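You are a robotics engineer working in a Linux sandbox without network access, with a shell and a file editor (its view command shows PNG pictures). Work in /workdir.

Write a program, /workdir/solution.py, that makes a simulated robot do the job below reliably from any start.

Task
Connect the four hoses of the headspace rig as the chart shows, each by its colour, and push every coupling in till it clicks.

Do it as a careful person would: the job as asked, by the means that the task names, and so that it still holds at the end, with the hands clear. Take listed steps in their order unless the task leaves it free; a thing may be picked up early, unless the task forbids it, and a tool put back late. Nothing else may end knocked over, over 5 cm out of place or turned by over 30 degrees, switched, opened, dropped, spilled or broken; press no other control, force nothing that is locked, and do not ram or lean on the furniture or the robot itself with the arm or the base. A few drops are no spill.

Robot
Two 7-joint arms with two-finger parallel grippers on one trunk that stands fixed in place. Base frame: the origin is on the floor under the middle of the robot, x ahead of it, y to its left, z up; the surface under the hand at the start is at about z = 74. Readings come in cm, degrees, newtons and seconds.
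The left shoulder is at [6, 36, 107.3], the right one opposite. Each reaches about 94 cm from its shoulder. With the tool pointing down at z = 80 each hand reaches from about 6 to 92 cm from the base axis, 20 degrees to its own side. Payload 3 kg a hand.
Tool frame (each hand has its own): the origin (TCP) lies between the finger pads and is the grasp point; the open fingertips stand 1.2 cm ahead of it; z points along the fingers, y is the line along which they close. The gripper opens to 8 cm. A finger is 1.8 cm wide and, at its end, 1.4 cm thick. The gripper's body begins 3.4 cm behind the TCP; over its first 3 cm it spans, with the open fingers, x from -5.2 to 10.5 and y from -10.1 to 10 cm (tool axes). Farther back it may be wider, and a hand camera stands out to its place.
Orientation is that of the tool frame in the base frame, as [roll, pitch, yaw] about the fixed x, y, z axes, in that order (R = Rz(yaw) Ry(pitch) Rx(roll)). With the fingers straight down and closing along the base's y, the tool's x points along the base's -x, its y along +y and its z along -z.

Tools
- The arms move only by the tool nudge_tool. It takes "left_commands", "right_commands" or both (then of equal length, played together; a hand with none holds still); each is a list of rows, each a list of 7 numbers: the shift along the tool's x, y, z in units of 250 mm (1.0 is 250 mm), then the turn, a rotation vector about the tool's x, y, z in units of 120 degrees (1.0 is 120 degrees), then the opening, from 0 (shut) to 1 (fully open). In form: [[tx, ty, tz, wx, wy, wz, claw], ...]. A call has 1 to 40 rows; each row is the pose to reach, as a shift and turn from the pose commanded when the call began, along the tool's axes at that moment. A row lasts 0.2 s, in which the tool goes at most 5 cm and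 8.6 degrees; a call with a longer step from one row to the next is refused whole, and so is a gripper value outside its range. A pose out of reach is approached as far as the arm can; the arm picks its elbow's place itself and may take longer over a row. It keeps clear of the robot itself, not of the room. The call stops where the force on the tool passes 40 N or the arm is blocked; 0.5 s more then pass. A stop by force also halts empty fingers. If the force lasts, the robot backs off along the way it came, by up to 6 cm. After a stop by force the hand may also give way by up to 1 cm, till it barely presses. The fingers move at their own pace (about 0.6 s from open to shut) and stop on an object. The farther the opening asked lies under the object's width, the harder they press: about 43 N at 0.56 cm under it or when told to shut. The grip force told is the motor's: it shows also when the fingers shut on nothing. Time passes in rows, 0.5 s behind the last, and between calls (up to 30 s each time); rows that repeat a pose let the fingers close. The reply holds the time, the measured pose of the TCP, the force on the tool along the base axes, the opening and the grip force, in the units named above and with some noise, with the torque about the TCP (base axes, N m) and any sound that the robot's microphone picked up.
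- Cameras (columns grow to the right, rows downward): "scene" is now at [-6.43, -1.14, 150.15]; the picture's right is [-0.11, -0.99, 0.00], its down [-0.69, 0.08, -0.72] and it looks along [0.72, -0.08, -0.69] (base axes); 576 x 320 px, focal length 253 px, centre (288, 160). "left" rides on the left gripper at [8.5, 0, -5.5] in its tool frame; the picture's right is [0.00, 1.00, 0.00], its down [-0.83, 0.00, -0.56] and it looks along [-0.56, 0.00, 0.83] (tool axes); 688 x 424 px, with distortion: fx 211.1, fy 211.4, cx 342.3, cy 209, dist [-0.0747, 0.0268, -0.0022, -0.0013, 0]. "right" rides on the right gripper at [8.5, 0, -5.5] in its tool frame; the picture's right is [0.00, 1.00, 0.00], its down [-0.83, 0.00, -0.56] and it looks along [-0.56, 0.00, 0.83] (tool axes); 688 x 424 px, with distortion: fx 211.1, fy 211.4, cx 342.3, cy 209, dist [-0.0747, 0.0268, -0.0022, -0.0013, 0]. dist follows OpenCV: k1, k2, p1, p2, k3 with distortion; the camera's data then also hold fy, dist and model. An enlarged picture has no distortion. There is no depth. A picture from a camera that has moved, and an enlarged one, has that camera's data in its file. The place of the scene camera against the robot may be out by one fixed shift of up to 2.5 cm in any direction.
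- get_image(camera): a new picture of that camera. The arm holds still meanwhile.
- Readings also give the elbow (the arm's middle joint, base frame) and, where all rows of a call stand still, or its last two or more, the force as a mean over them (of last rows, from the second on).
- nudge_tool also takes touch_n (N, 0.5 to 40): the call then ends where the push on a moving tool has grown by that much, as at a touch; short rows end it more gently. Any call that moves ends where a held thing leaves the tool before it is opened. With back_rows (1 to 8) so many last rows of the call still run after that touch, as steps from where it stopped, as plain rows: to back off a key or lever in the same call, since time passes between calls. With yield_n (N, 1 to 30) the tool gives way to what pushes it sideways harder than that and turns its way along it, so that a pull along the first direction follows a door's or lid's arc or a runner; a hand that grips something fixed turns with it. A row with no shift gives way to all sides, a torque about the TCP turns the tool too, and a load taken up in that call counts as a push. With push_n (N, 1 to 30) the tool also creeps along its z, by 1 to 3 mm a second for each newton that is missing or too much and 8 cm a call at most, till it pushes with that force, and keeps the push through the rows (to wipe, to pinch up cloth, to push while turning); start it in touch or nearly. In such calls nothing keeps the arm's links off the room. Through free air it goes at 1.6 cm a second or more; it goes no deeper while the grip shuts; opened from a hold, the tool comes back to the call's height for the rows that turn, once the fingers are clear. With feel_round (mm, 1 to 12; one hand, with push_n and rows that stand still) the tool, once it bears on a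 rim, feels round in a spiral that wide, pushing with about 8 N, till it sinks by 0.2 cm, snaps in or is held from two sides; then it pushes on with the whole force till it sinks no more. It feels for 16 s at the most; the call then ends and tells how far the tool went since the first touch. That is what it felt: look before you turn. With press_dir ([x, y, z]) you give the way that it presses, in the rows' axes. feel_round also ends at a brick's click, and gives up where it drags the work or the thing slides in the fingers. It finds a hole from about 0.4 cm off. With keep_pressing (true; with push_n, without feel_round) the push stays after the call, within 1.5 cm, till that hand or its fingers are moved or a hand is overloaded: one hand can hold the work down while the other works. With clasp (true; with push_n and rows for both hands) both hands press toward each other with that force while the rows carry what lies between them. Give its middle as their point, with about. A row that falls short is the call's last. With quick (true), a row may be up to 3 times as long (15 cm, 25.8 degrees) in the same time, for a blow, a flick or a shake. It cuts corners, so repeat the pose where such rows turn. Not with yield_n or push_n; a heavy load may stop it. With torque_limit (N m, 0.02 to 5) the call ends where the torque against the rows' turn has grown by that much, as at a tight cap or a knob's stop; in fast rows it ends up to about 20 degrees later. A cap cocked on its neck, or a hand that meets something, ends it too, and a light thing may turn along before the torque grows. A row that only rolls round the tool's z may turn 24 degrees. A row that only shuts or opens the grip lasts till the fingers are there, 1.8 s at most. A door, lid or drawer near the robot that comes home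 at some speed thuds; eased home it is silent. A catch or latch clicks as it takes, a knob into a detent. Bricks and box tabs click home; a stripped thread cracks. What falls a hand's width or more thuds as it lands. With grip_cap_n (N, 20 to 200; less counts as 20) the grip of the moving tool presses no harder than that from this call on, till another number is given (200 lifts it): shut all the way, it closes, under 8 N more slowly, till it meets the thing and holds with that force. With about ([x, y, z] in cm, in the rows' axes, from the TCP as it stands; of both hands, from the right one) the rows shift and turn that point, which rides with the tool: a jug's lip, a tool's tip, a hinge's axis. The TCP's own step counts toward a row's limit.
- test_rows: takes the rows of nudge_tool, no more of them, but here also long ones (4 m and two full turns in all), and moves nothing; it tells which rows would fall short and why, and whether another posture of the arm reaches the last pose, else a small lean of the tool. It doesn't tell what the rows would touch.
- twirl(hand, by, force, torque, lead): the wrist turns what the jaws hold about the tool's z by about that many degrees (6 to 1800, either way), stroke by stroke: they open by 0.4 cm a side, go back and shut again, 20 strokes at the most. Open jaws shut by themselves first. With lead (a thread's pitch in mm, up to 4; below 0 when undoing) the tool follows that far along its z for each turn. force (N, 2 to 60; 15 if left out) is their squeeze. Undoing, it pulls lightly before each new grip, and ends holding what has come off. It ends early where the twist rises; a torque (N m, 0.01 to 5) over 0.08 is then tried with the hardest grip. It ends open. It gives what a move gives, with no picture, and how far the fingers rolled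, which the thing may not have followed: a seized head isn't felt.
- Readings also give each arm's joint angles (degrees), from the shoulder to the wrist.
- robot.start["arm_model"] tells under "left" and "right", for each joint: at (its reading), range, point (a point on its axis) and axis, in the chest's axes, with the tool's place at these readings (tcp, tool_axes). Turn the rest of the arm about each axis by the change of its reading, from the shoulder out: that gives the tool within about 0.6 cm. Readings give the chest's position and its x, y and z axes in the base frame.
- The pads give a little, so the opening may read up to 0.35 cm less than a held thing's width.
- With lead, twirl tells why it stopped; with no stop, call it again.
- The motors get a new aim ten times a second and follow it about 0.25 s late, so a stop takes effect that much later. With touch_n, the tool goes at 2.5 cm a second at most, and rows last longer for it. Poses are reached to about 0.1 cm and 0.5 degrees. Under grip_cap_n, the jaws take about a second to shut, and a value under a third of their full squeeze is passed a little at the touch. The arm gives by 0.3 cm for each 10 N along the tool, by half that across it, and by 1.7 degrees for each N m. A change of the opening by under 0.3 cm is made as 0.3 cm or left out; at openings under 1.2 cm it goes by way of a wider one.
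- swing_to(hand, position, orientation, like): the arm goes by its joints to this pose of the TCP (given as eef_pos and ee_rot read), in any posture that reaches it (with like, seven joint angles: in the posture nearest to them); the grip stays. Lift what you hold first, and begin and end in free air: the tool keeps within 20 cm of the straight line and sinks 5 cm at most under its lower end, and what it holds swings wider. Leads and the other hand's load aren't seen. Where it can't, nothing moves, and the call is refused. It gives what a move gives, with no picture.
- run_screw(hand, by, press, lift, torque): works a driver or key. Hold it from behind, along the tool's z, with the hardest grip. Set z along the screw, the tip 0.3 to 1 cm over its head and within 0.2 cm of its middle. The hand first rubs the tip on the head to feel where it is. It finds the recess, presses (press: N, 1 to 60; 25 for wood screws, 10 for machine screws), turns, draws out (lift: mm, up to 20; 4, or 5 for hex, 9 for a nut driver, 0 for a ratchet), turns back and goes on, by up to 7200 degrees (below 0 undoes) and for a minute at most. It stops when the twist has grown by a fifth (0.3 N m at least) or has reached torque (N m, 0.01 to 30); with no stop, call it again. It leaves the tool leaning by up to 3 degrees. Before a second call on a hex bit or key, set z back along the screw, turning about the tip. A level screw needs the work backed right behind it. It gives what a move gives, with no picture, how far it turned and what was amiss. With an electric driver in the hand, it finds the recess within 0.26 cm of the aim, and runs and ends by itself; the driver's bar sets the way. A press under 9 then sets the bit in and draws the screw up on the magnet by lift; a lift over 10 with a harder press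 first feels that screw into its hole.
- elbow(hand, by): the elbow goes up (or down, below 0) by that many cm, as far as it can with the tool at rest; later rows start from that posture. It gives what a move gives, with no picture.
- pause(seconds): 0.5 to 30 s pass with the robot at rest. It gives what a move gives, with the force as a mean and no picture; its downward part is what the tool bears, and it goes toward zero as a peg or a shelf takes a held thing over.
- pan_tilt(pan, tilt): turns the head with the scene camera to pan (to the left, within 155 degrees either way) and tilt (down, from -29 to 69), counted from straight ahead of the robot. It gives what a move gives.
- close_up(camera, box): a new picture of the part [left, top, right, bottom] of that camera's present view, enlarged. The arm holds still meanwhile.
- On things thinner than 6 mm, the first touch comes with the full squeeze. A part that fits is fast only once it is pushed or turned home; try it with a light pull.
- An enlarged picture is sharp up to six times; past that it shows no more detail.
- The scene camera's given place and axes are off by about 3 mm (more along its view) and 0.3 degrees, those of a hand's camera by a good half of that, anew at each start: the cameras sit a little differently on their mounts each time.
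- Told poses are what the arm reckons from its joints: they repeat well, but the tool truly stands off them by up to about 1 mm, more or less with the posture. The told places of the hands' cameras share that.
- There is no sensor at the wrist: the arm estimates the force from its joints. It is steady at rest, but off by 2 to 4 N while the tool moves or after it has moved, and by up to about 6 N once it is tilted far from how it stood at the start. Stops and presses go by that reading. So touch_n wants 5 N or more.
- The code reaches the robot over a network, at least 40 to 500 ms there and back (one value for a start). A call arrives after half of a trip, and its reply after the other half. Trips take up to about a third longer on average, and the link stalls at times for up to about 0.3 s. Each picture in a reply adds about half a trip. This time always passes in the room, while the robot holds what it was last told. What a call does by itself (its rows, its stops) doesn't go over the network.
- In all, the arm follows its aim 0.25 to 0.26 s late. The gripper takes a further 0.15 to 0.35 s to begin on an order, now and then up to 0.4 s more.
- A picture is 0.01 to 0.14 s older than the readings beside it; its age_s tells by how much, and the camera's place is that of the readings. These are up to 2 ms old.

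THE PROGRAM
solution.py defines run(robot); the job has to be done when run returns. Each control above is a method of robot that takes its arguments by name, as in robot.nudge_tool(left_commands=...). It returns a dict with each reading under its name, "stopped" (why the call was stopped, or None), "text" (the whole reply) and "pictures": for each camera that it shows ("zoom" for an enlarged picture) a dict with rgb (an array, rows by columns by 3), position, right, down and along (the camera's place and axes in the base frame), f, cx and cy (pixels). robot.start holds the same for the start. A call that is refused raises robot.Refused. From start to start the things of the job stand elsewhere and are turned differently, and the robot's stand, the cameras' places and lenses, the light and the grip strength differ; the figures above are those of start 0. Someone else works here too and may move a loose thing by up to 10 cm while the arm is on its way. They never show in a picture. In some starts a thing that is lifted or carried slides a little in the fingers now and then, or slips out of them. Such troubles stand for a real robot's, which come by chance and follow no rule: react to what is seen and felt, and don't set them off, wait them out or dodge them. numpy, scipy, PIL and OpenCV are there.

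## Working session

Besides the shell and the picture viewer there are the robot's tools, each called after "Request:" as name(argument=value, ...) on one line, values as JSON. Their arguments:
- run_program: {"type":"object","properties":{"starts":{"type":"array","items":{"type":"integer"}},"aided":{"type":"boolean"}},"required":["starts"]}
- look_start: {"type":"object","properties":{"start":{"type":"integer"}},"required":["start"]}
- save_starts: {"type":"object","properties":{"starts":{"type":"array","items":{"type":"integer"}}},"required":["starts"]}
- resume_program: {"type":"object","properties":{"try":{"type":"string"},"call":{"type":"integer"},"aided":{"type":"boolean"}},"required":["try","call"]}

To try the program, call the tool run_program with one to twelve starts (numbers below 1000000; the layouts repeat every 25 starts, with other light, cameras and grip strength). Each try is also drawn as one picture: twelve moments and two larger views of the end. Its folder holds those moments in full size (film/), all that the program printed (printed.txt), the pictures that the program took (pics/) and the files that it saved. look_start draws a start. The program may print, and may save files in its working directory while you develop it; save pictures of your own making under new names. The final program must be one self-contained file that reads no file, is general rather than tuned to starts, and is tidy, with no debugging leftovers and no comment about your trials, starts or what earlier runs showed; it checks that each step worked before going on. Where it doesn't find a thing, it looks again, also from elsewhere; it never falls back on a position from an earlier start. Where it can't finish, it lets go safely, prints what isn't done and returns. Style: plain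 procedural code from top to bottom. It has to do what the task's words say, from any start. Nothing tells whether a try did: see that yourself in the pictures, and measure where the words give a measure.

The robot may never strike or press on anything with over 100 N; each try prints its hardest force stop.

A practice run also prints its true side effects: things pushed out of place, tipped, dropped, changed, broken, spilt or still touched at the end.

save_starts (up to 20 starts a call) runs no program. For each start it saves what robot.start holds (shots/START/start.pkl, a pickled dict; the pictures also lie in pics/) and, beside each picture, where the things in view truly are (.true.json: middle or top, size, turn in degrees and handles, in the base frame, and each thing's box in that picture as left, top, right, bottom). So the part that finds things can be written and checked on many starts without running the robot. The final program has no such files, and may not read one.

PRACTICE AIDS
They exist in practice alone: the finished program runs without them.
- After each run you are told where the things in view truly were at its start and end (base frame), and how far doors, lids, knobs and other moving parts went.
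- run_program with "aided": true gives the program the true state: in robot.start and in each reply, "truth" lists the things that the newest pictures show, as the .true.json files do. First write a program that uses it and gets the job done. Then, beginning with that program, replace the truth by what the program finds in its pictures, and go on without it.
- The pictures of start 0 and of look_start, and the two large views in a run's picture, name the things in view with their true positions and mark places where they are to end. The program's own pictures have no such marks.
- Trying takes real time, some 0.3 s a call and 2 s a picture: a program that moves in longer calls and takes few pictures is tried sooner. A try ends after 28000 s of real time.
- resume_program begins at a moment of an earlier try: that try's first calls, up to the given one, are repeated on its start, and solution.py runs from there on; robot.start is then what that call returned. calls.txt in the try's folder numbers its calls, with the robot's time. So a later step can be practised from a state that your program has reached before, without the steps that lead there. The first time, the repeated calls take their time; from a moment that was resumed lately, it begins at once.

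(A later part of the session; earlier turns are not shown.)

Request:
run_program(starts=[212,213,214,215,216,217,218,219,220,221,222,223])

```text
start 212: the program ran to its end; ended at 510 s after 292 calls; force stops 0; side effects: none; picture: runs/042_start212/film.png
truly, at the start (base frame, cm): blue hose middle [54.6, -6.0, 74.5]; blue hose coupling middle [68.3, -5.0, 74.7], turned -106.0 degrees; blue hose coupling middle [63.2, -15.1, 74.8], turned -111.0 degrees; green hose middle [51.0, 5.2, 74.5]; green hose coupling middle [63.8, 5.2, 74.7], turned -113.0 degrees; green hose coupling middle [60.0, -4.2, 74.8], turned -115.0 degrees; yellow hose middle [52.2, -6.5, 74.6]; yellow hose coupling middle [63.3, -0.1, 74.9], turned -79.0 degrees; yellow hose coupling middle [64.4, -8.8, 74.7], turned -79.0 degrees; red hose middle [54.8, -42.6, 74.4]; red hose coupling middle [63.3, -32.9, 74.7], turned -64.0 degrees; red hose coupling middle [67.7, -41.9, 74.7], turned -64.0 degrees; square flacon middle [65.0, -66.5, 78.5], turned -90.0 degrees; leather sleeve middle [55.0, -67.5, 75.8], turned -90.0 degrees
truly, at the end (base frame, cm): blue hose middle [63.3, 5.8, 76.3]; blue hose coupling middle [74.4, 15.2, 78.2], turned -89.0 degrees; blue hose coupling middle [74.2, -0.1, 78.2], turned -88.0 degrees; green hose middle [63.6, -0.9, 76.2]; green hose coupling middle [74.4, 9.7, 78.2], turned -91.0 degrees; green hose coupling middle [74.4, -11.7, 78.2], turned -91.0 degrees; yellow hose middle [63.5, -27.7, 76.5]; yellow hose coupling middle [74.4, -17.3, 78.2], turned -90.0 degrees; yellow hose coupling middle [74.3, -38.6, 78.2], turned -92.0 degrees; red hose middle [62.9, -36.6, 76.1]; red hose coupling middle [74.4, -29.0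, 78.1], turned -89.0 degrees; red hose coupling middle [74.3, -44.3, 78.2], turned -91.0 degrees; leather sleeve middle [55.0, -67.5, 75.8], turned -90.0 degrees; square flacon middle [65.0, -66.5, 78.5], turned -90.0 degrees; gold shoulder plate middle [52.0, -75.5, 74.6], turned -90.0 degrees; blue neck insert middle [61.0, -75.5, 74.7], turned -90.0 degrees
All four hoses are connected; every coupling clicked home and bore a light pull.

start 213: the program ran to its end; ended at 460 s after 266 calls; force stops 0; side effects: none; picture: runs/042_start213/film.png
truly, at the start (base frame, cm): blue hose middle [56.1, 1.2, 74.5]; blue hose coupling middle [69.0, 0.8, 74.7], turned -116.0 degrees; blue hose coupling middle [64.5, -8.8, 74.7], turned -116.0 degrees; green hose middle [49.3, 20.9, 74.4]; green hose coupling middle [57.9, 30.4, 74.7], turned -65.0 degrees; green hose coupling middle [62.2, 21.3, 74.7], turned -65.0 degrees; yellow hose middle [57.2, 2.4, 74.4]; yellow hose coupling middle [69.3, 6.8, 74.7], turned -93.0 degrees; yellow hose coupling middle [68.7, -3.2, 74.7], turned -92.0 degrees; red hose middle [50.2, -28.7, 74.4]; red hose coupling middle [58.8, -19.1, 74.7], turned -65.0 degrees; red hose coupling middle [63.1, -28.2, 74.7], turned -65.0 degrees
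truly, at the end (base frame, cm): blue hose middle [64.7, 18.1, 76.6]; blue hose coupling middle [74.4, 30.2, 78.2], turned -88.0 degrees; blue hose coupling middle [74.4, 15.0, 78.2], turned -89.0 degrees; green hose middle [63.6, 15.1, 76.3]; green hose coupling middle [74.3, 24.7, 78.2], turned -90.0 degrees; green hose coupling middle [74.3, 3.4, 78.2], turned -92.0 degrees; yellow hose middle [63.5, -12.9, 76.5]; yellow hose coupling middle [74.3, -2.3, 78.2], turned -91.0 degrees; yellow hose coupling middle [74.3, -23.7, 78.1], turned -91.0 degrees; red hose middle [62.9, -21.6, 76.1]; red hose coupling middle [74.3, -14.0, 78.2], turned -90.0 degrees; red hose coupling middle [74.4, -29.3, 78.2], turned -90.0 degrees; leather sleeve middle [55.0, -52.5, 75.8], turned -90.0 degrees; gold shoulder plate middle [52.0, -60.5, 74.6], turned -90.0 degrees; square flacon middle [65.0, -51.5, 78.5], turned -90.0 degrees; blue neck insert middle [61.0, -60.5, 74.7], turned -90.0 degrees
All four hoses are connected; every coupling clicked home and bore a light pull.

start 214: the program ran to its end; ended at 500 s after 275 calls; force stops 0; side effects: none; picture: runs/042_start214/film.png
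truly, at the start (base frame, cm): blue hose middle [54.8, -6.1, 74.4]; blue hose coupling middle [63.3, 3.5, 74.7], turned -64.0 degrees; blue hose coupling middle [67.6, -5.5, 74.7], turned -64.0 degrees; green hose middle [47.4, 23.5, 74.4]; green hose coupling middle [59.6, 27.4, 74.7], turned -95.0 degrees; green hose coupling middle [58.8, 17.5, 74.7], turned -95.0 degrees; yellow hose middle [59.5, 9.8, 74.4]; yellow hose coupling middle [70.8, 15.9, 74.7], turned -84.0 degrees; yellow hose coupling middle [71.8, 6.0, 74.7], turned -84.0 degrees; red hose middle [54.7, -25.7, 74.4]; red hose coupling middle [66.2, -20.0, 74.7], turned -86.0 degrees; red hose coupling middle [66.8, -30.0, 74.7], turned -86.0 degrees
truly, at the end (base frame, cm): blue hose middle [65.8, 30.3, 76.9]; blue hose coupling middle [74.4, 35.3, 78.2], turned 90.0 degrees; blue hose coupling middle [74.4, 20.1, 78.2], turned -92.0 degrees; green hose middle [63.5, 19.0, 76.8]; green hose coupling middle [74.4, 29.7, 78.2], turned -90.0 degrees; green hose coupling middle [74.4, 8.3, 78.2], turned -91.0 degrees; yellow hose middle [63.5, -7.9, 76.5]; yellow hose coupling middle [74.4, 2.7, 78.2], turned -90.0 degrees; yellow hose coupling middle [74.3, -18.7, 78.2], turned -91.0 degrees; red hose middle [63.0, -16.6, 76.1]; red hose coupling middle [74.4, -9.0, 78.2], turned -90.0 degrees; red hose coupling middle [74.4, -24.3, 78.2], turned -91.0 degrees; gold shoulder plate middle [52.0, -55.5, 74.6], turned -90.0 degrees; leather sleeve middle [55.0, -47.5, 75.8], turned -90.0 degrees; blue neck insert middle [61.0, -55.5, 74.7], turned -90.0 degrees; square flacon middle [65.0, -46.5, 78.5], turned -90.0 degrees
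All four hoses are connected; every coupling clicked home and bore a light pull.

start 215: the program ran to its end; ended at 470 s after 269 calls; force stops 0; side effects: none; picture: runs/042_start215/film.png
truly, at the start (base frame, cm): blue hose middle [49.5, -1.1, 74.4]; blue hose coupling middle [61.3, 3.9, 74.7], turned -90.0 degrees; blue hose coupling middle [61.4, -6.1, 74.7], turned -90.0 degrees; green hose middle [58.7, 32.1, 74.4]; green hose coupling middle [70.5, 37.3, 74.7], turned -89.0 degrees; green hose coupling middle [70.7, 27.3, 74.7], turned -89.0 degrees; yellow hose middle [58.6, 15.5, 74.4]; yellow hose coupling middle [69.2, 22.8, 74.7], turned -78.0 degrees; yellow hose coupling middle [71.2, 13.0, 74.7], turned -78.0 degrees; red hose middle [51.1, -26.0, 74.4]; red hose coupling middle [60.5, -17.1, 74.7], turned -69.0 degrees; red hose coupling middle [64.0, -26.4, 74.7], turned -69.0 degrees
truly, at the end (base frame, cm): blue hose middle [62.9, 27.4, 76.0]; blue hose coupling middle [74.3, 35.2, 78.1], turned -89.0 degrees; blue hose coupling middle [74.4, 20.0, 78.1], turned -90.0 degrees; green hose middle [63.6, 19.1, 76.4]; green hose coupling middle [74.4, 29.7, 78.2], turned -90.0 degrees; green hose coupling middle [74.4, 8.3, 78.2], turned -90.0 degrees; yellow hose middle [63.5, -7.9, 76.5]; yellow hose coupling middle [74.3, 2.7, 78.2], turned -90.0 degrees; yellow hose coupling middle [74.3, -18.7, 78.2], turned -91.0 degrees; red hose middle [62.9, -16.7, 76.1]; red hose coupling middle [74.3, -9.0, 78.2], turned -89.0 degrees; red hose coupling middle [74.4, -24.3, 78.2], turned -90.0 degrees; gold shoulder plate middle [52.0, -55.5, 74.6], turned -90.0 degrees; leather sleeve middle [55.0, -47.5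, 75.8], turned -90.0 degrees; blue neck insert middle [61.0, -55.5, 74.7], turned -90.0 degrees; square flacon middle [65.0, -46.5, 78.5], turned -90.0 degrees
All four hoses are connected; every coupling clicked home and bore a light pull.

start 216: the program ran to its end; ended at 621 s after 297 calls; force stops 0; side effects: none; picture: runs/042_start216/film.png
truly, at the start (base frame, cm): blue hose middle [57.5, -10.1, 74.6]; blue hose coupling middle [64.5, 1.2, 74.7], turned -54.0 degrees; blue hose coupling middle [69.4, -7.0, 74.8], turned -50.0 degrees; green hose middle [58.8, 30.2, 74.4]; green hose coupling middle [70.2, 36.2, 74.7], turned -85.0 degrees; green hose coupling middle [71.1, 26.2, 74.7], turned -85.0 degrees; yellow hose middle [56.3, 17.7, 74.4]; yellow hose coupling middle [69.1, 19.4, 74.7], turned -105.0 degrees; yellow hose coupling middle [66.4, 9.7, 74.7], turned -105.0 degrees; red hose middle [58.2, -21.6, 74.6]; red hose coupling middle [70.8, -20.2, 74.7], turned -106.0 degrees; red hose coupling middle [68.3, -29.7, 74.7], turned -105.0 degrees; square flacon middle [65.0, -46.5, 78.5], turned -90.0 degrees; leather sleeve middle [55.0, -47.5, 75.8], turned -90.0 degrees; dip tube pump middle [72.0, -54.5, 79.8], turned -90.0 degrees
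truly, at the end (base frame, cm): blue hose middle [63.2, 26.3, 76.1]; blue hose coupling middle [74.4, 35.2, 78.2], turned -89.0 degrees; blue hose coupling middle [74.4, 20.0, 78.2], turned -90.0 degrees; green hose middle [64.7, 18.5, 77.6]; green hose coupling middle [74.3, 8.3, 78.2], turned -90.0 degrees; green hose coupling middle [74.3, 29.6, 78.2], turned -88.0 degrees; yellow hose middle [63.5, -7.9, 76.4]; yellow hose coupling middle [74.4, 2.7, 78.2], turned -90.0 degrees; yellow hose coupling middle [74.3, -18.7, 78.1], turned -91.0 degrees; red hose middle [63.1, -15.8, 76.1]; red hose coupling middle [74.3, -9.0, 78.2], turned -90.0 degrees; red hose coupling middle [74.3, -24.3, 78.1], turned -90.0 degrees; gold shoulder plate middle [52.0, -55.5, 74.6], turned -90.0 degrees; leather sleeve middle [55.0, -47.5, 75.8], turned -90.0 degrees; blue neck insert middle [61.0, -55.5, 74.7], turned -90.0 degrees; square flacon middle [65.0, -46.5, 78.5], turned -90.0 degrees
All four hoses are connected; every coupling clicked home and bore a light pull.

start 217: the program ran to its end; ended at 729 s after 331 calls; force stops 0; side effects: none; picture: runs/042_start217/film.png
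truly, at the start (base frame, cm): blue hose middle [54.8, -18.7, 74.4]; blue hose coupling middle [66.3, -12.9, 74.7], turned -86.0 degrees; blue hose coupling middle [67.0, -22.9, 74.7], turned -86.0 degrees; green hose middle [46.9, 17.7, 74.4]; green hose coupling middle [59.7, 18.8, 74.7], turned -108.0 degrees; green hose coupling middle [56.7, 9.3, 74.7], turned -108.0 degrees; yellow hose middle [54.9, -2.1, 74.4]; yellow hose coupling middle [65.0, 5.7, 74.7], turned -75.0 degrees; yellow hose coupling middle [67.6, -3.9, 74.7], turned -75.0 degrees; red hose middle [58.7, -41.1, 74.4]; red hose coupling middle [69.4, -33.9, 74.7], turned -79.0 degrees; red hose coupling middle [71.3, -43.7, 74.7], turned -79.0 degrees
truly, at the end (base frame, cm): blue hose middle [63.0, 12.7, 76.0]; blue hose coupling middle [74.3, 20.3, 78.2], turned -89.0 degrees; blue hose coupling middle [74.4, 5.0, 78.2], turned -91.0 degrees; green hose middle [69.7, 0.8, 76.9]; green hose coupling middle [74.2, -6.7, 78.2], turned -90.0 degrees; green hose coupling middle [74.4, 14.7, 78.2], turned -90.0 degrees; yellow hose middle [63.5, -22.9, 76.5]; yellow hose coupling middle [74.4, -12.3, 78.2], turned -90.0 degrees; yellow hose coupling middle [74.4, -33.7, 78.2], turned -91.0 degrees; red hose middle [62.9, -31.6, 76.2]; red hose coupling middle [74.2, -24.0, 78.1], turned -90.0 degrees; red hose coupling middle [74.4, -39.3, 78.2], turned -90.0 degrees; leather sleeve middle [55.0, -62.5, 75.8], turned -90.0 degrees; square flacon middle [65.0, -61.5, 78.5], turned -90.0 degrees; gold shoulder plate middle [52.0, -70.5, 74.6], turned -90.0 degrees; blue neck insert middle [61.0, -70.5, 74.7], turned -90.0 degrees
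All four hoses are connected; every coupling clicked home and bore a light pull.

start 218: the program ran to its end; ended at 481 s after 275 calls; force stops 0; side effects: none; picture: runs/042_start218/film.png
truly, at the start (base frame, cm): blue hose middle [54.4, 0.3, 74.4]; blue hose coupling middle [67.3, 0.2, 74.7], turned -113.0 degrees; blue hose coupling middle [63.4, -9.0, 74.7], turned -113.0 degrees; green hose middle [43.6, 26.0, 74.4]; green hose coupling middle [56.4, 26.9, 74.7], turned -109.0 degrees; green hose coupling middle [53.2, 17.4, 74.8], turned -109.0 degrees; yellow hose middle [54.3, 17.1, 74.4]; yellow hose coupling middle [67.1, 18.6, 74.7], turned -106.0 degrees; yellow hose coupling middle [64.3, 9.0, 74.7], turned -106.0 degrees; red hose middle [58.2, -23.1, 74.4]; red hose coupling middle [69.0, -16.1, 74.7], turned -80.0 degrees; red hose coupling middle [70.7, -25.9, 74.7], turned -80.0 degrees
truly, at the end (base frame, cm): blue hose middle [62.9, 22.5, 76.1]; blue hose coupling middle [74.3, 30.2, 78.2], turned -89.0 degrees; blue hose coupling middle [74.4, 15.0, 78.2], turned -90.0 degrees; green hose middle [63.5, 14.0, 76.4]; green hose coupling middle [74.4, 24.7, 78.2], turned -90.0 degrees; green hose coupling middle [74.4, 3.3, 78.2], turned -91.0 degrees; yellow hose middle [63.5, -12.8, 76.4]; yellow hose coupling middle [74.4, -2.3, 78.2], turned -90.0 degrees; yellow hose coupling middle [74.4, -23.7, 78.2], turned -91.0 degrees; red hose middle [62.9, -21.6, 76.1]; red hose coupling middle [74.3, -14.0, 78.2], turned -90.0 degrees; red hose coupling middle [74.3, -29.3, 78.2], turned -91.0 degrees; leather sleeve middle [55.0, -52.5, 75.8], turned -90.0 degrees; gold shoulder plate middle [52.0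, -60.5, 74.6], turned -90.0 degrees; square flacon middle [65.0, -51.5, 78.5], turned -90.0 degrees; blue neck insert middle [61.0, -60.5, 74.7], turned -90.0 degrees
All four hoses are connected; every coupling clicked home and bore a light pull.

start 219: the program ran to its end; ended at 618 s after 305 calls; force stops 0; side effects: none; picture: runs/042_start219/film.png
truly, at the start (base frame, cm): blue hose middle [53.7, -22.3, 74.4]; blue hose coupling middle [62.2, -12.6, 74.7], turned -64.0 degrees; blue hose coupling middle [66.6, -21.6, 74.7], turned -64.0 degrees; green hose middle [51.7, 24.1, 74.4]; green hose coupling middle [64.5, 25.4, 74.7], turned -107.0 degrees; green hose coupling middle [61.6, 15.8, 74.7], turned -107.0 degrees; yellow hose middle [54.0, 3.8, 74.4]; yellow hose coupling middle [66.8, 3.5, 74.7], turned -114.0 degrees; yellow hose coupling middle [62.7, -5.6, 74.7], turned -114.0 degrees; red hose middle [56.2, -38.5, 74.4]; red hose coupling middle [65.2, -29.3, 74.7], turned -67.0 degrees; red hose coupling middle [69.1, -38.5, 74.7], turned -67.0 degrees
truly, at the end (base frame, cm): blue hose middle [63.0, 18.2, 76.1]; blue hose coupling middle [74.4, 25.3, 78.2], turned -90.0 degrees; blue hose coupling middle [74.4, 10.0, 78.2], turned -89.0 degrees; green hose middle [64.4, 6.4, 76.1]; green hose coupling middle [74.2, 19.6, 78.1], turned -87.0 degrees; green hose coupling middle [74.4, -1.7, 78.2], turned -89.0 degrees; yellow hose middle [65.7, -14.2, 76.5]; yellow hose coupling middle [74.3, -7.2, 78.2], turned -92.0 degrees; yellow hose coupling middle [74.4, -28.7, 78.2], turned -91.0 degrees; red hose middle [63.0, -26.6, 76.1]; red hose coupling middle [74.4, -19.0, 78.2], turned -90.0 degrees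; red hose coupling middle [74.4, -34.3, 78.2], turned -91.0 degrees; leather sleeve middle [55.0, -57.5, 75.8], turned -90.0 degrees; gold shoulder plate middle [52.0, -65.5, 74.6], turned -90.0 degrees; square flacon middle [65.0, -56.5, 78.5], turned -90.0 degrees; blue neck insert middle [61.0, -65.5, 74.7], turned -90.0 degrees
All four hoses are connected; every coupling clicked home and bore a light pull.

start 220: the program ran to its end; ended at 735 s after 360 calls; force stops 0; side effects: none; picture: runs/042_start220/film.png
truly, at the start (base frame, cm): blue hose middle [58.6, -22.0, 74.4]; blue hose coupling middle [69.5, -15.2, 74.7], turned -81.0 degrees; blue hose coupling middle [71.2, -25.0, 74.7], turned -81.0 degrees; green hose middle [47.1, 13.5, 74.4]; green hose coupling middle [58.0, 20.3, 74.7], turned -81.0 degrees; green hose coupling middle [59.6, 10.4, 74.7], turned -81.0 degrees; yellow hose middle [55.1, 3.8, 74.4]; yellow hose coupling middle [68.5, 4.4, 74.7], turned -117.0 degrees; yellow hose coupling middle [64.0, -4.6, 74.7], turned -117.0 degrees; red hose middle [47.4, -37.7, 74.4]; red hose coupling middle [57.8, -30.1, 74.7], turned -76.0 degrees; red hose coupling middle [60.1, -39.8, 74.7], turned -76.0 degrees
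truly, at the end (base frame, cm): blue hose middle [63.0, 12.5, 75.9]; blue hose coupling middle [74.3, 20.3, 78.1], turned -89.0 degrees; blue hose coupling middle [74.3, 5.0, 78.1], turned -91.0 degrees; green hose middle [63.6, 4.1, 76.3]; green hose coupling middle [74.3, 14.7, 78.2], turned -90.0 degrees; green hose coupling middle [74.4, -6.7, 78.2], turned -91.0 degrees; yellow hose middle [63.5, -23.6, 76.5]; yellow hose coupling middle [74.4, -12.3, 78.2], turned -90.0 degrees; yellow hose coupling middle [74.3, -33.6, 78.2], turned -92.0 degrees; red hose middle [62.9, -31.5, 76.1]; red hose coupling middle [74.3, -24.0, 78.2], turned -90.0 degrees; red hose coupling middle [74.3, -39.3, 78.2], turned -91.0 degrees; leather sleeve middle [55.0, -62.5, 75.8], turned -90.0 degrees; square flacon middle [65.0, -61.5, 78.5], turned -90.0 degrees; gold shoulder plate middle [52.0, -70.5, 74.6], turned -90.0 degrees; blue neck insert middle [61.0, -70.5, 74.7], turned -90.0 degrees
A hose slipped out of the fingers.
All four hoses are connected; every coupling clicked home and bore a light pull.

start 221: the program ran to its end; ended at 548 s after 272 calls; force stops 0; side effects: none; picture: runs/042_start221/film.png
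truly, at the start (base frame, cm): blue hose middle [55.4, -7.1, 74.4]; blue hose coupling middle [67.0, -1.6, 74.7], turned -88.0 degrees; blue hose coupling middle [67.4, -11.6, 74.7], turned -88.0 degrees; green hose middle [58.3, 27.7, 74.4]; green hose coupling middle [68.8, 35.1, 74.7], turned -78.0 degrees; green hose coupling middle [71.0, 25.3, 74.7], turned -78.0 degrees; yellow hose middle [56.2, 7.3, 74.4]; yellow hose coupling middle [66.8, 14.4, 74.7], turned -79.0 degrees; yellow hose coupling middle [68.7, 4.6, 74.7], turned -79.0 degrees; red hose middle [45.5, -29.2, 74.4]; red hose coupling middle [52.9, -18.7, 74.7], turned -58.0 degrees; red hose coupling middle [58.3, -27.2, 74.7], turned -58.0 degrees
truly, at the end (base frame, cm): blue hose middle [63.0, 22.5, 76.1]; blue hose coupling middle [74.4, 30.2, 78.2], turned -89.0 degrees; blue hose coupling middle [74.4, 15.0, 78.2], turned -91.0 degrees; green hose middle [63.5, 14.1, 76.5]; green hose coupling middle [74.4, 24.7, 78.2], turned -90.0 degrees; green hose coupling middle [74.3, 3.3, 78.2], turned -91.0 degrees; yellow hose middle [63.5, -12.8, 76.5]; yellow hose coupling middle [74.4, -2.3, 78.2], turned -91.0 degrees; yellow hose coupling middle [74.3, -23.7, 78.2], turned -91.0 degrees; red hose middle [62.9, -21.6, 76.2]; red hose coupling middle [74.3, -14.0, 78.2], turned -90.0 degrees; red hose coupling middle [74.2, -29.3, 78.2], turned -90.0 degrees; leather sleeve middle [55.0, -52.5, 75.8], turned -90.0 degrees; gold shoulder plate middle [52.0, -60.5, 74.6], turned -90.0 degrees; square flacon middle [65.0, -51.5, 78.5], turned -90.0 degrees; blue neck insert middle [61.0, -60.5, 74.7], turned -90.0 degrees
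All four hoses are connected; every coupling clicked home and bore a light pull.

start 222: the program ran to its end; ended at 594 s after 293 calls; force stops 0; side effects: none; picture: runs/042_start222/film.png
truly, at the start (base frame, cm): blue hose middle [59.1, -3.8, 74.4]; blue hose coupling middle [69.9, 3.3, 74.7], turned -79.0 degrees; blue hose coupling middle [71.6, -6.6, 74.7], turned -80.0 degrees; green hose middle [48.4, 25.2, 74.4]; green hose coupling middle [61.0, 27.8, 74.7], turned -101.0 degrees; green hose coupling middle [59.1, 18.0, 74.7], turned -101.0 degrees; yellow hose middle [57.8, 1.8, 74.5]; yellow hose coupling middle [69.4, 8.6, 74.7], turned -82.0 degrees; yellow hose coupling middle [69.6, -1.5, 74.7], turned -79.0 degrees; red hose middle [45.3, -25.0, 74.4]; red hose coupling middle [54.4, -16.0, 74.7], turned -68.0 degrees; red hose coupling middle [58.2, -25.2, 74.7], turned -68.0 degrees; square flacon middle [65.0, -56.5, 78.5], turned -90.0 degrees
truly, at the end (base frame, cm): blue hose middle [62.9, 17.6, 76.2]; blue hose coupling middle [74.3, 25.3, 78.2], turned -90.0 degrees; blue hose coupling middle [74.3, 10.0, 78.2], turned -90.0 degrees; green hose middle [63.6, 9.1, 76.1]; green hose coupling middle [74.4, 19.6, 78.2], turned -89.0 degrees; green hose coupling middle [74.4, -1.7, 78.2], turned -92.0 degrees; yellow hose middle [63.5, -18.0, 76.4]; yellow hose coupling middle [74.4, -7.3, 78.2], turned -90.0 degrees; yellow hose coupling middle [74.3, -28.7, 78.2], turned -91.0 degrees; red hose middle [62.9, -26.7, 76.1]; red hose coupling middle [74.3, -19.0, 78.2], turned -89.0 degrees; red hose coupling middle [74.4, -34.3, 78.2], turned -90.0 degrees; leather sleeve middle [55.0, -57.5, 75.8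], turned -90.0 degrees; gold shoulder plate middle [52.0, -65.5, 74.6], turned -90.0 degrees; square flacon middle [65.0, -56.5, 78.5], turned -90.0 degrees; blue neck insert middle [61.0, -65.5, 74.7], turned -90.0 degrees
All four hoses are connected; every coupling clicked home and bore a light pull.

start 223: the program ran to its end; ended at 578 s after 272 calls; force stops 0; side effects: none; picture: runs/042_start223/film.png
truly, at the start (base frame, cm): blue hose middle [57.8, -1.8, 74.5]; blue hose coupling middle [69.4, 3.7, 74.7], turned -88.0 degrees; blue hose coupling middle [69.8, -6.3, 74.7], turned -88.0 degrees; green hose middle [56.4, 24.5, 74.4]; green hose coupling middle [68.8, 27.8, 74.7], turned -98.0 degrees; green hose coupling middle [67.5, 17.9, 74.7], turned -98.0 degrees; yellow hose middle [50.5, -6.3, 74.4]; yellow hose coupling middle [62.1, -0.7, 74.7], turned -87.0 degrees; yellow hose coupling middle [62.5, -10.7, 74.7], turned -87.0 degrees; red hose middle [56.5, -29.1, 74.4]; red hose coupling middle [69.1, -31.7, 74.7], turned -124.0 degrees; red hose coupling middle [63.5, -39.9, 74.7], turned -124.0 degrees; square flacon middle [65.0, -56.5, 78.5], turned -90.0 degrees
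truly, at the end (base frame, cm): blue hose middle [63.0, 17.4, 76.1]; blue hose coupling middle [74.4, 25.2, 78.2], turned -89.0 degrees; blue hose coupling middle [74.4, 10.0, 78.2], turned -90.0 degrees; green hose middle [63.6, 9.1, 76.4]; green hose coupling middle [74.4, 19.7, 78.2], turned -90.0 degrees; green hose coupling middle [74.4, -1.7, 78.2], turned -91.0 degrees; yellow hose middle [63.5, -17.9, 76.5]; yellow hose coupling middle [74.4, -7.3, 78.2], turned -90.0 degrees; yellow hose coupling middle [74.3, -28.7, 78.2], turned -91.0 degrees; red hose middle [62.9, -26.6, 76.1]; red hose coupling middle [74.4, -19.0, 78.2], turned -89.0 degrees; red hose coupling middle [74.3, -34.3, 78.2], turned -90.0 degrees; leather sleeve middle [55.0, -57.5, 75.8], turned -90.0 degrees; gold shoulder plate middle [52.0, -65.5, 74.6], turned -90.0 degrees; square flacon middle [65.0, -56.5, 78.5], turned -90.0 degrees; blue neck insert middle [61.0, -65.5, 74.7], turned -90.0 degrees
All four hoses are connected; every coupling clicked home and bore a light pull.
```

```bash
cd /workdir && python3 - <<'E'
from PIL import Image, ImageDraw
import glob
names=['276_right','279_zoom','280_left','296_zoom','297_left','299_right','302_zoom','303_left']
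W,H=480,300
im=Image.new('RGB',(W*3,H*3))
for i,n in enumerate(names):
    p=Image.open(f'runs/041_start202/pics/{n}.png').convert('RGB'); p.thumbnail((W,H)); d=ImageDraw.Draw(p); d.text((4,4),n,fill=(255,255,0))
    im.paste(p,((i%3)*W,(i//3)*H))
p=Image.open('runs/041_start202/film/10_529s.png').convert('RGB'); p.thumbnail((W,H)); im.paste(p,(2*W,2*H))
im.save('tmp/m202.png')
E
ls runs/042_start217/pics | grep png | tail -n 5
```

```text
357_zoom.png
369_zoom.png
370_left.png
371_zoom.png
372_right.png
```

View /workdir/tmp/m202.png

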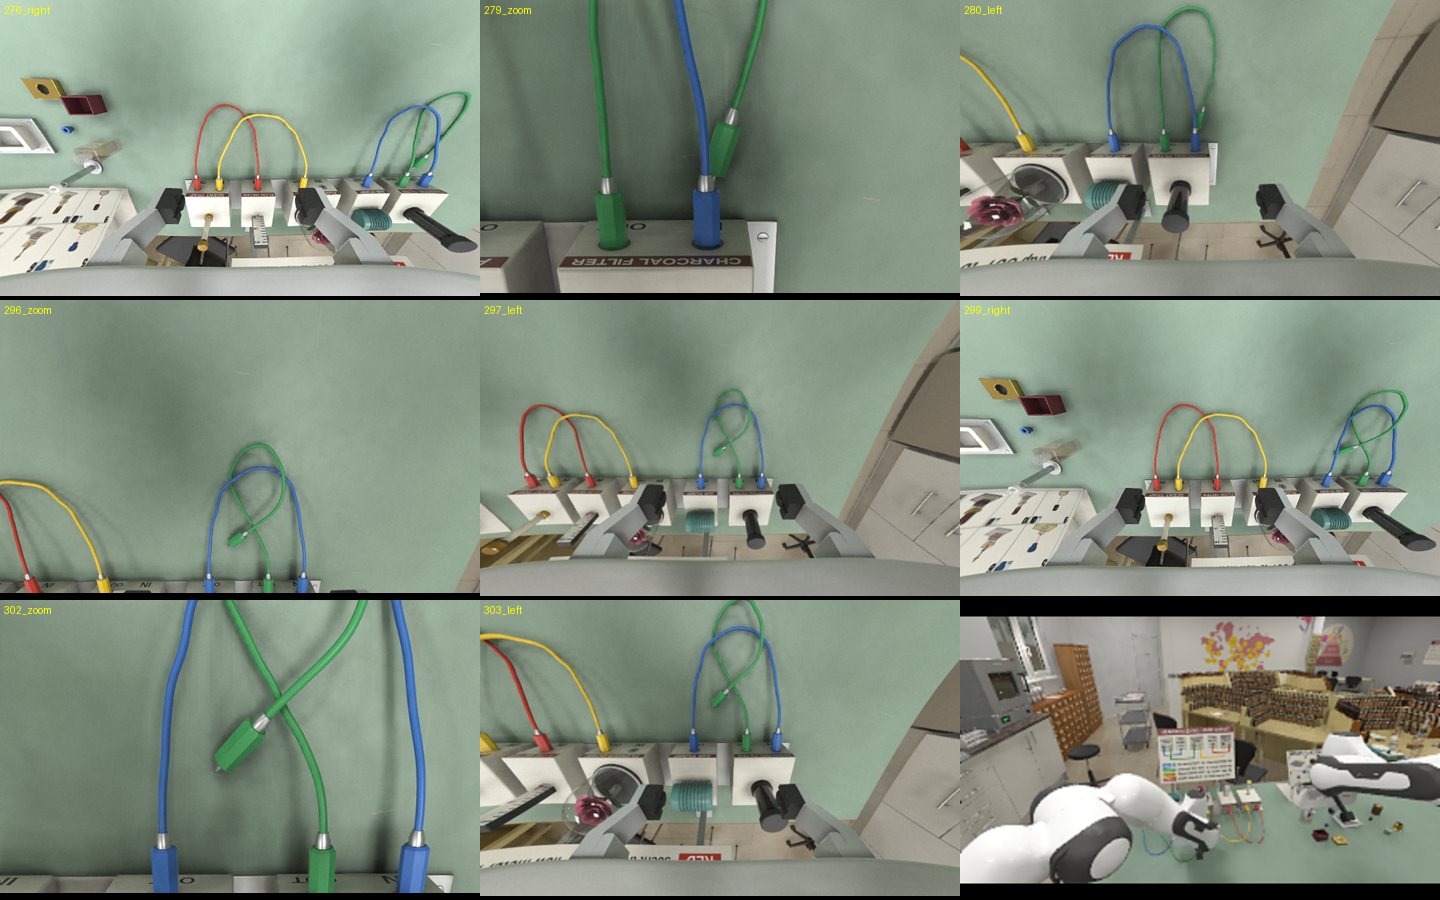

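View /workdir/runs/042_start217/film.png

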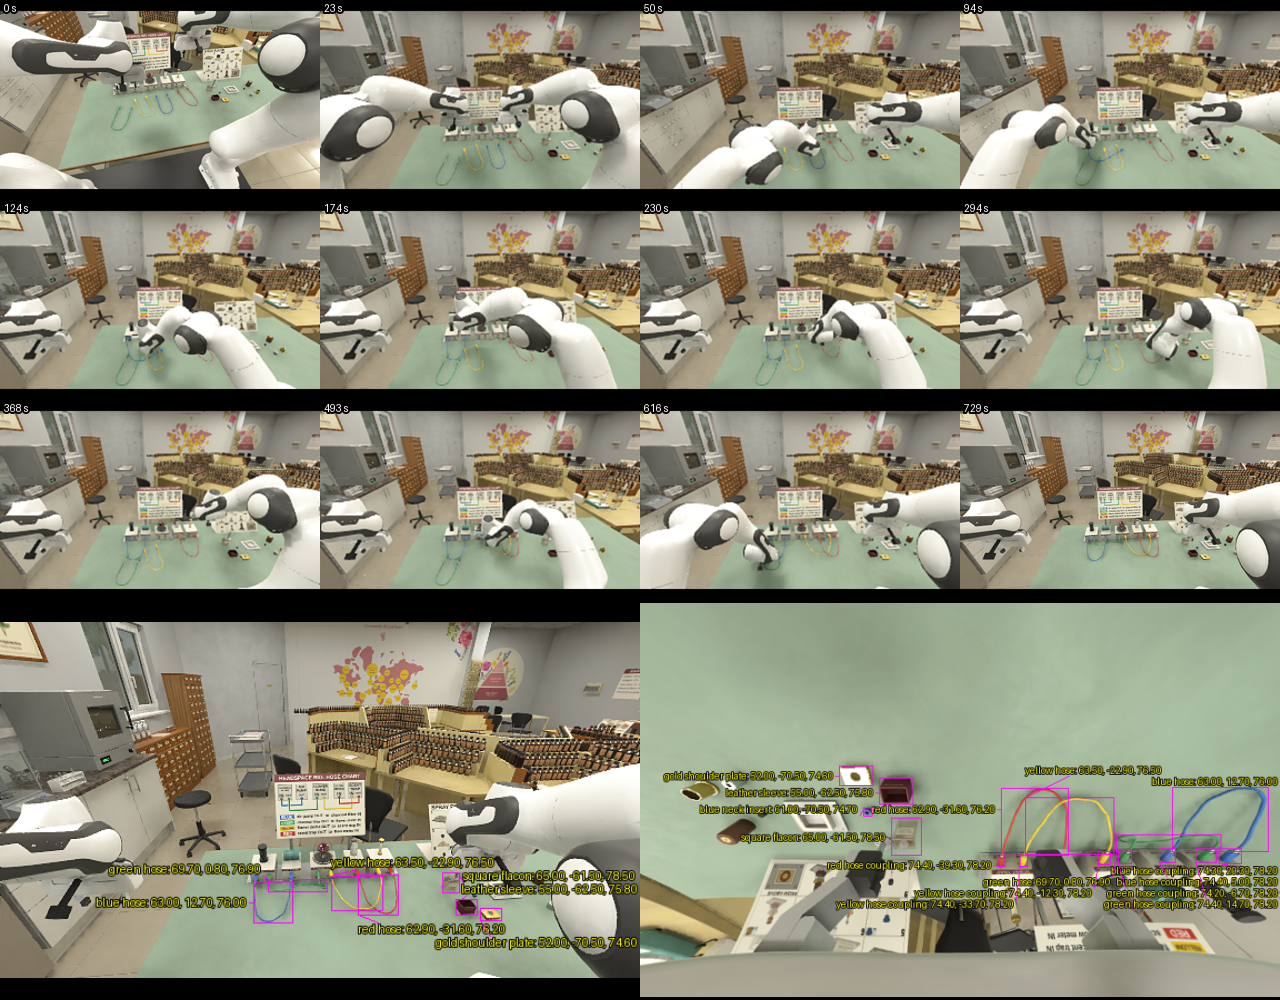

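View /workdir/runs/042_start217/pics/369_zoom.png

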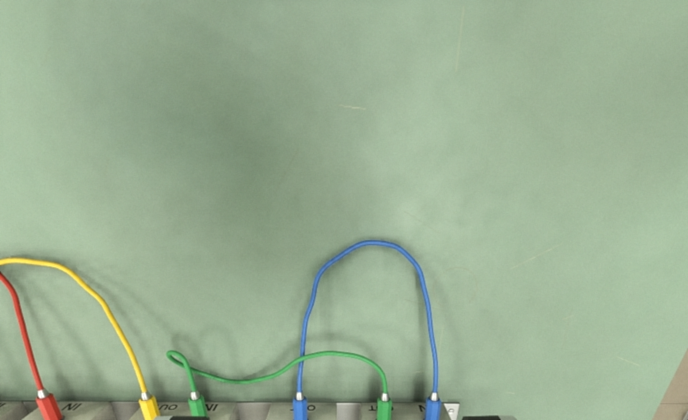

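```bash
cd /workdir && cmp solution.py runs/042_start217/solution.py && cmp solution.py runs/041_start200/solution.py && echo same && python3 -m py_compile solution.py && grep -n -i "start [0-9]\|trial\|earlier run\|DBG\|truth\|pickle\|imwrite\|\.save(\|open(" solution.py; grep -h -v "All four" runs/04[12]_start2*/printed.txt | sort | uniq -c; grep -l "slipped\|fall" runs/04[12]_start2*/printed.txt; sed -n 1,25p solution.py
```

```text
same
284:def held_poses(trials):
286:    rears = np.c_[trials[:, :2], trials[:, 2] - 0.28 * trials[:, 0]]
287:    return rears, Rotation.from_euler("ZYX", trials[:, 3:] * [1, -1, 1], degrees=True).as_matrix()
290:def held_scores(pic, edges, trials, places, normals):
291:    """How well the picture's edges run along those of the coupling that face the camera, for each trial pose."""
292:    rears, axes = held_poses(trials)
305:def front_shown(pic, colour, trial):
306:    """How surely the front of the body shows its colour in a trial pose; a highlight may hide a part of it."""
307:    rears, axes = held_poses(trial[None])
323:    trials = around(np.array([GRIP_BACK - BODY_HALF, 0, height - 0.15, 0, 0, 0]),
326:    scores = held_scores(pic, coarse, trials, places[face], normals[face])
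329:        start = trials[np.argmax(scores)]
330:        scores[(np.abs(trials[:, 2] - start[2]) < 0.08) & (np.abs(trials[:, 0] - start[0]) < 0.9)] = 0
      3 A hose slipped out of the fingers.
      1 Something was heard to fall.
runs/041_start202/printed.txt
runs/041_start203/printed.txt
runs/041_start210/printed.txt
runs/042_start220/printed.txt
"""Connects the four hoses of the headspace rig as its chart shows. Units: cm, degrees, newtons.

The hand cameras find the ports and the head camera reads the chart. Then, round by round, the table is
surveyed and one coupling is either plugged or, if other hoses are in the way, moved to a free place.
"""
import itertools

import cv2
import numpy as np
from scipy.ndimage import gaussian_filter1d
from scipy.optimize import least_squares
from scipy.sparse import coo_matrix
from scipy.sparse.csgraph import dijkstra
from scipy.spatial.transform import Rotation

UP = np.array([0.0, 0.0, 1.0])
TABLE = 74.0
HANDS = {"left": 1, "right": -1}
COLOURS = ("blue", "green", "yellow", "red")
# Each colour's hue, the spread of that hue and its least saturation.
HUES = {"blue": (222, 28, 0.30), "green": (138, 32, 0.23), "yellow": (44, 18, 0.36), "red": (2, 18, 0.40)}

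RING_R = 0.978                            # radius of a port's grey disc
BODY_R, BODY_HALF, NOSE = 0.75, 1.6, 1.0  # a coupling: half width and half length of its body, length of its nose
HOSE_REACH = 42.0                         # how far a coupling's middle gets from the port that holds the hose's other end
```

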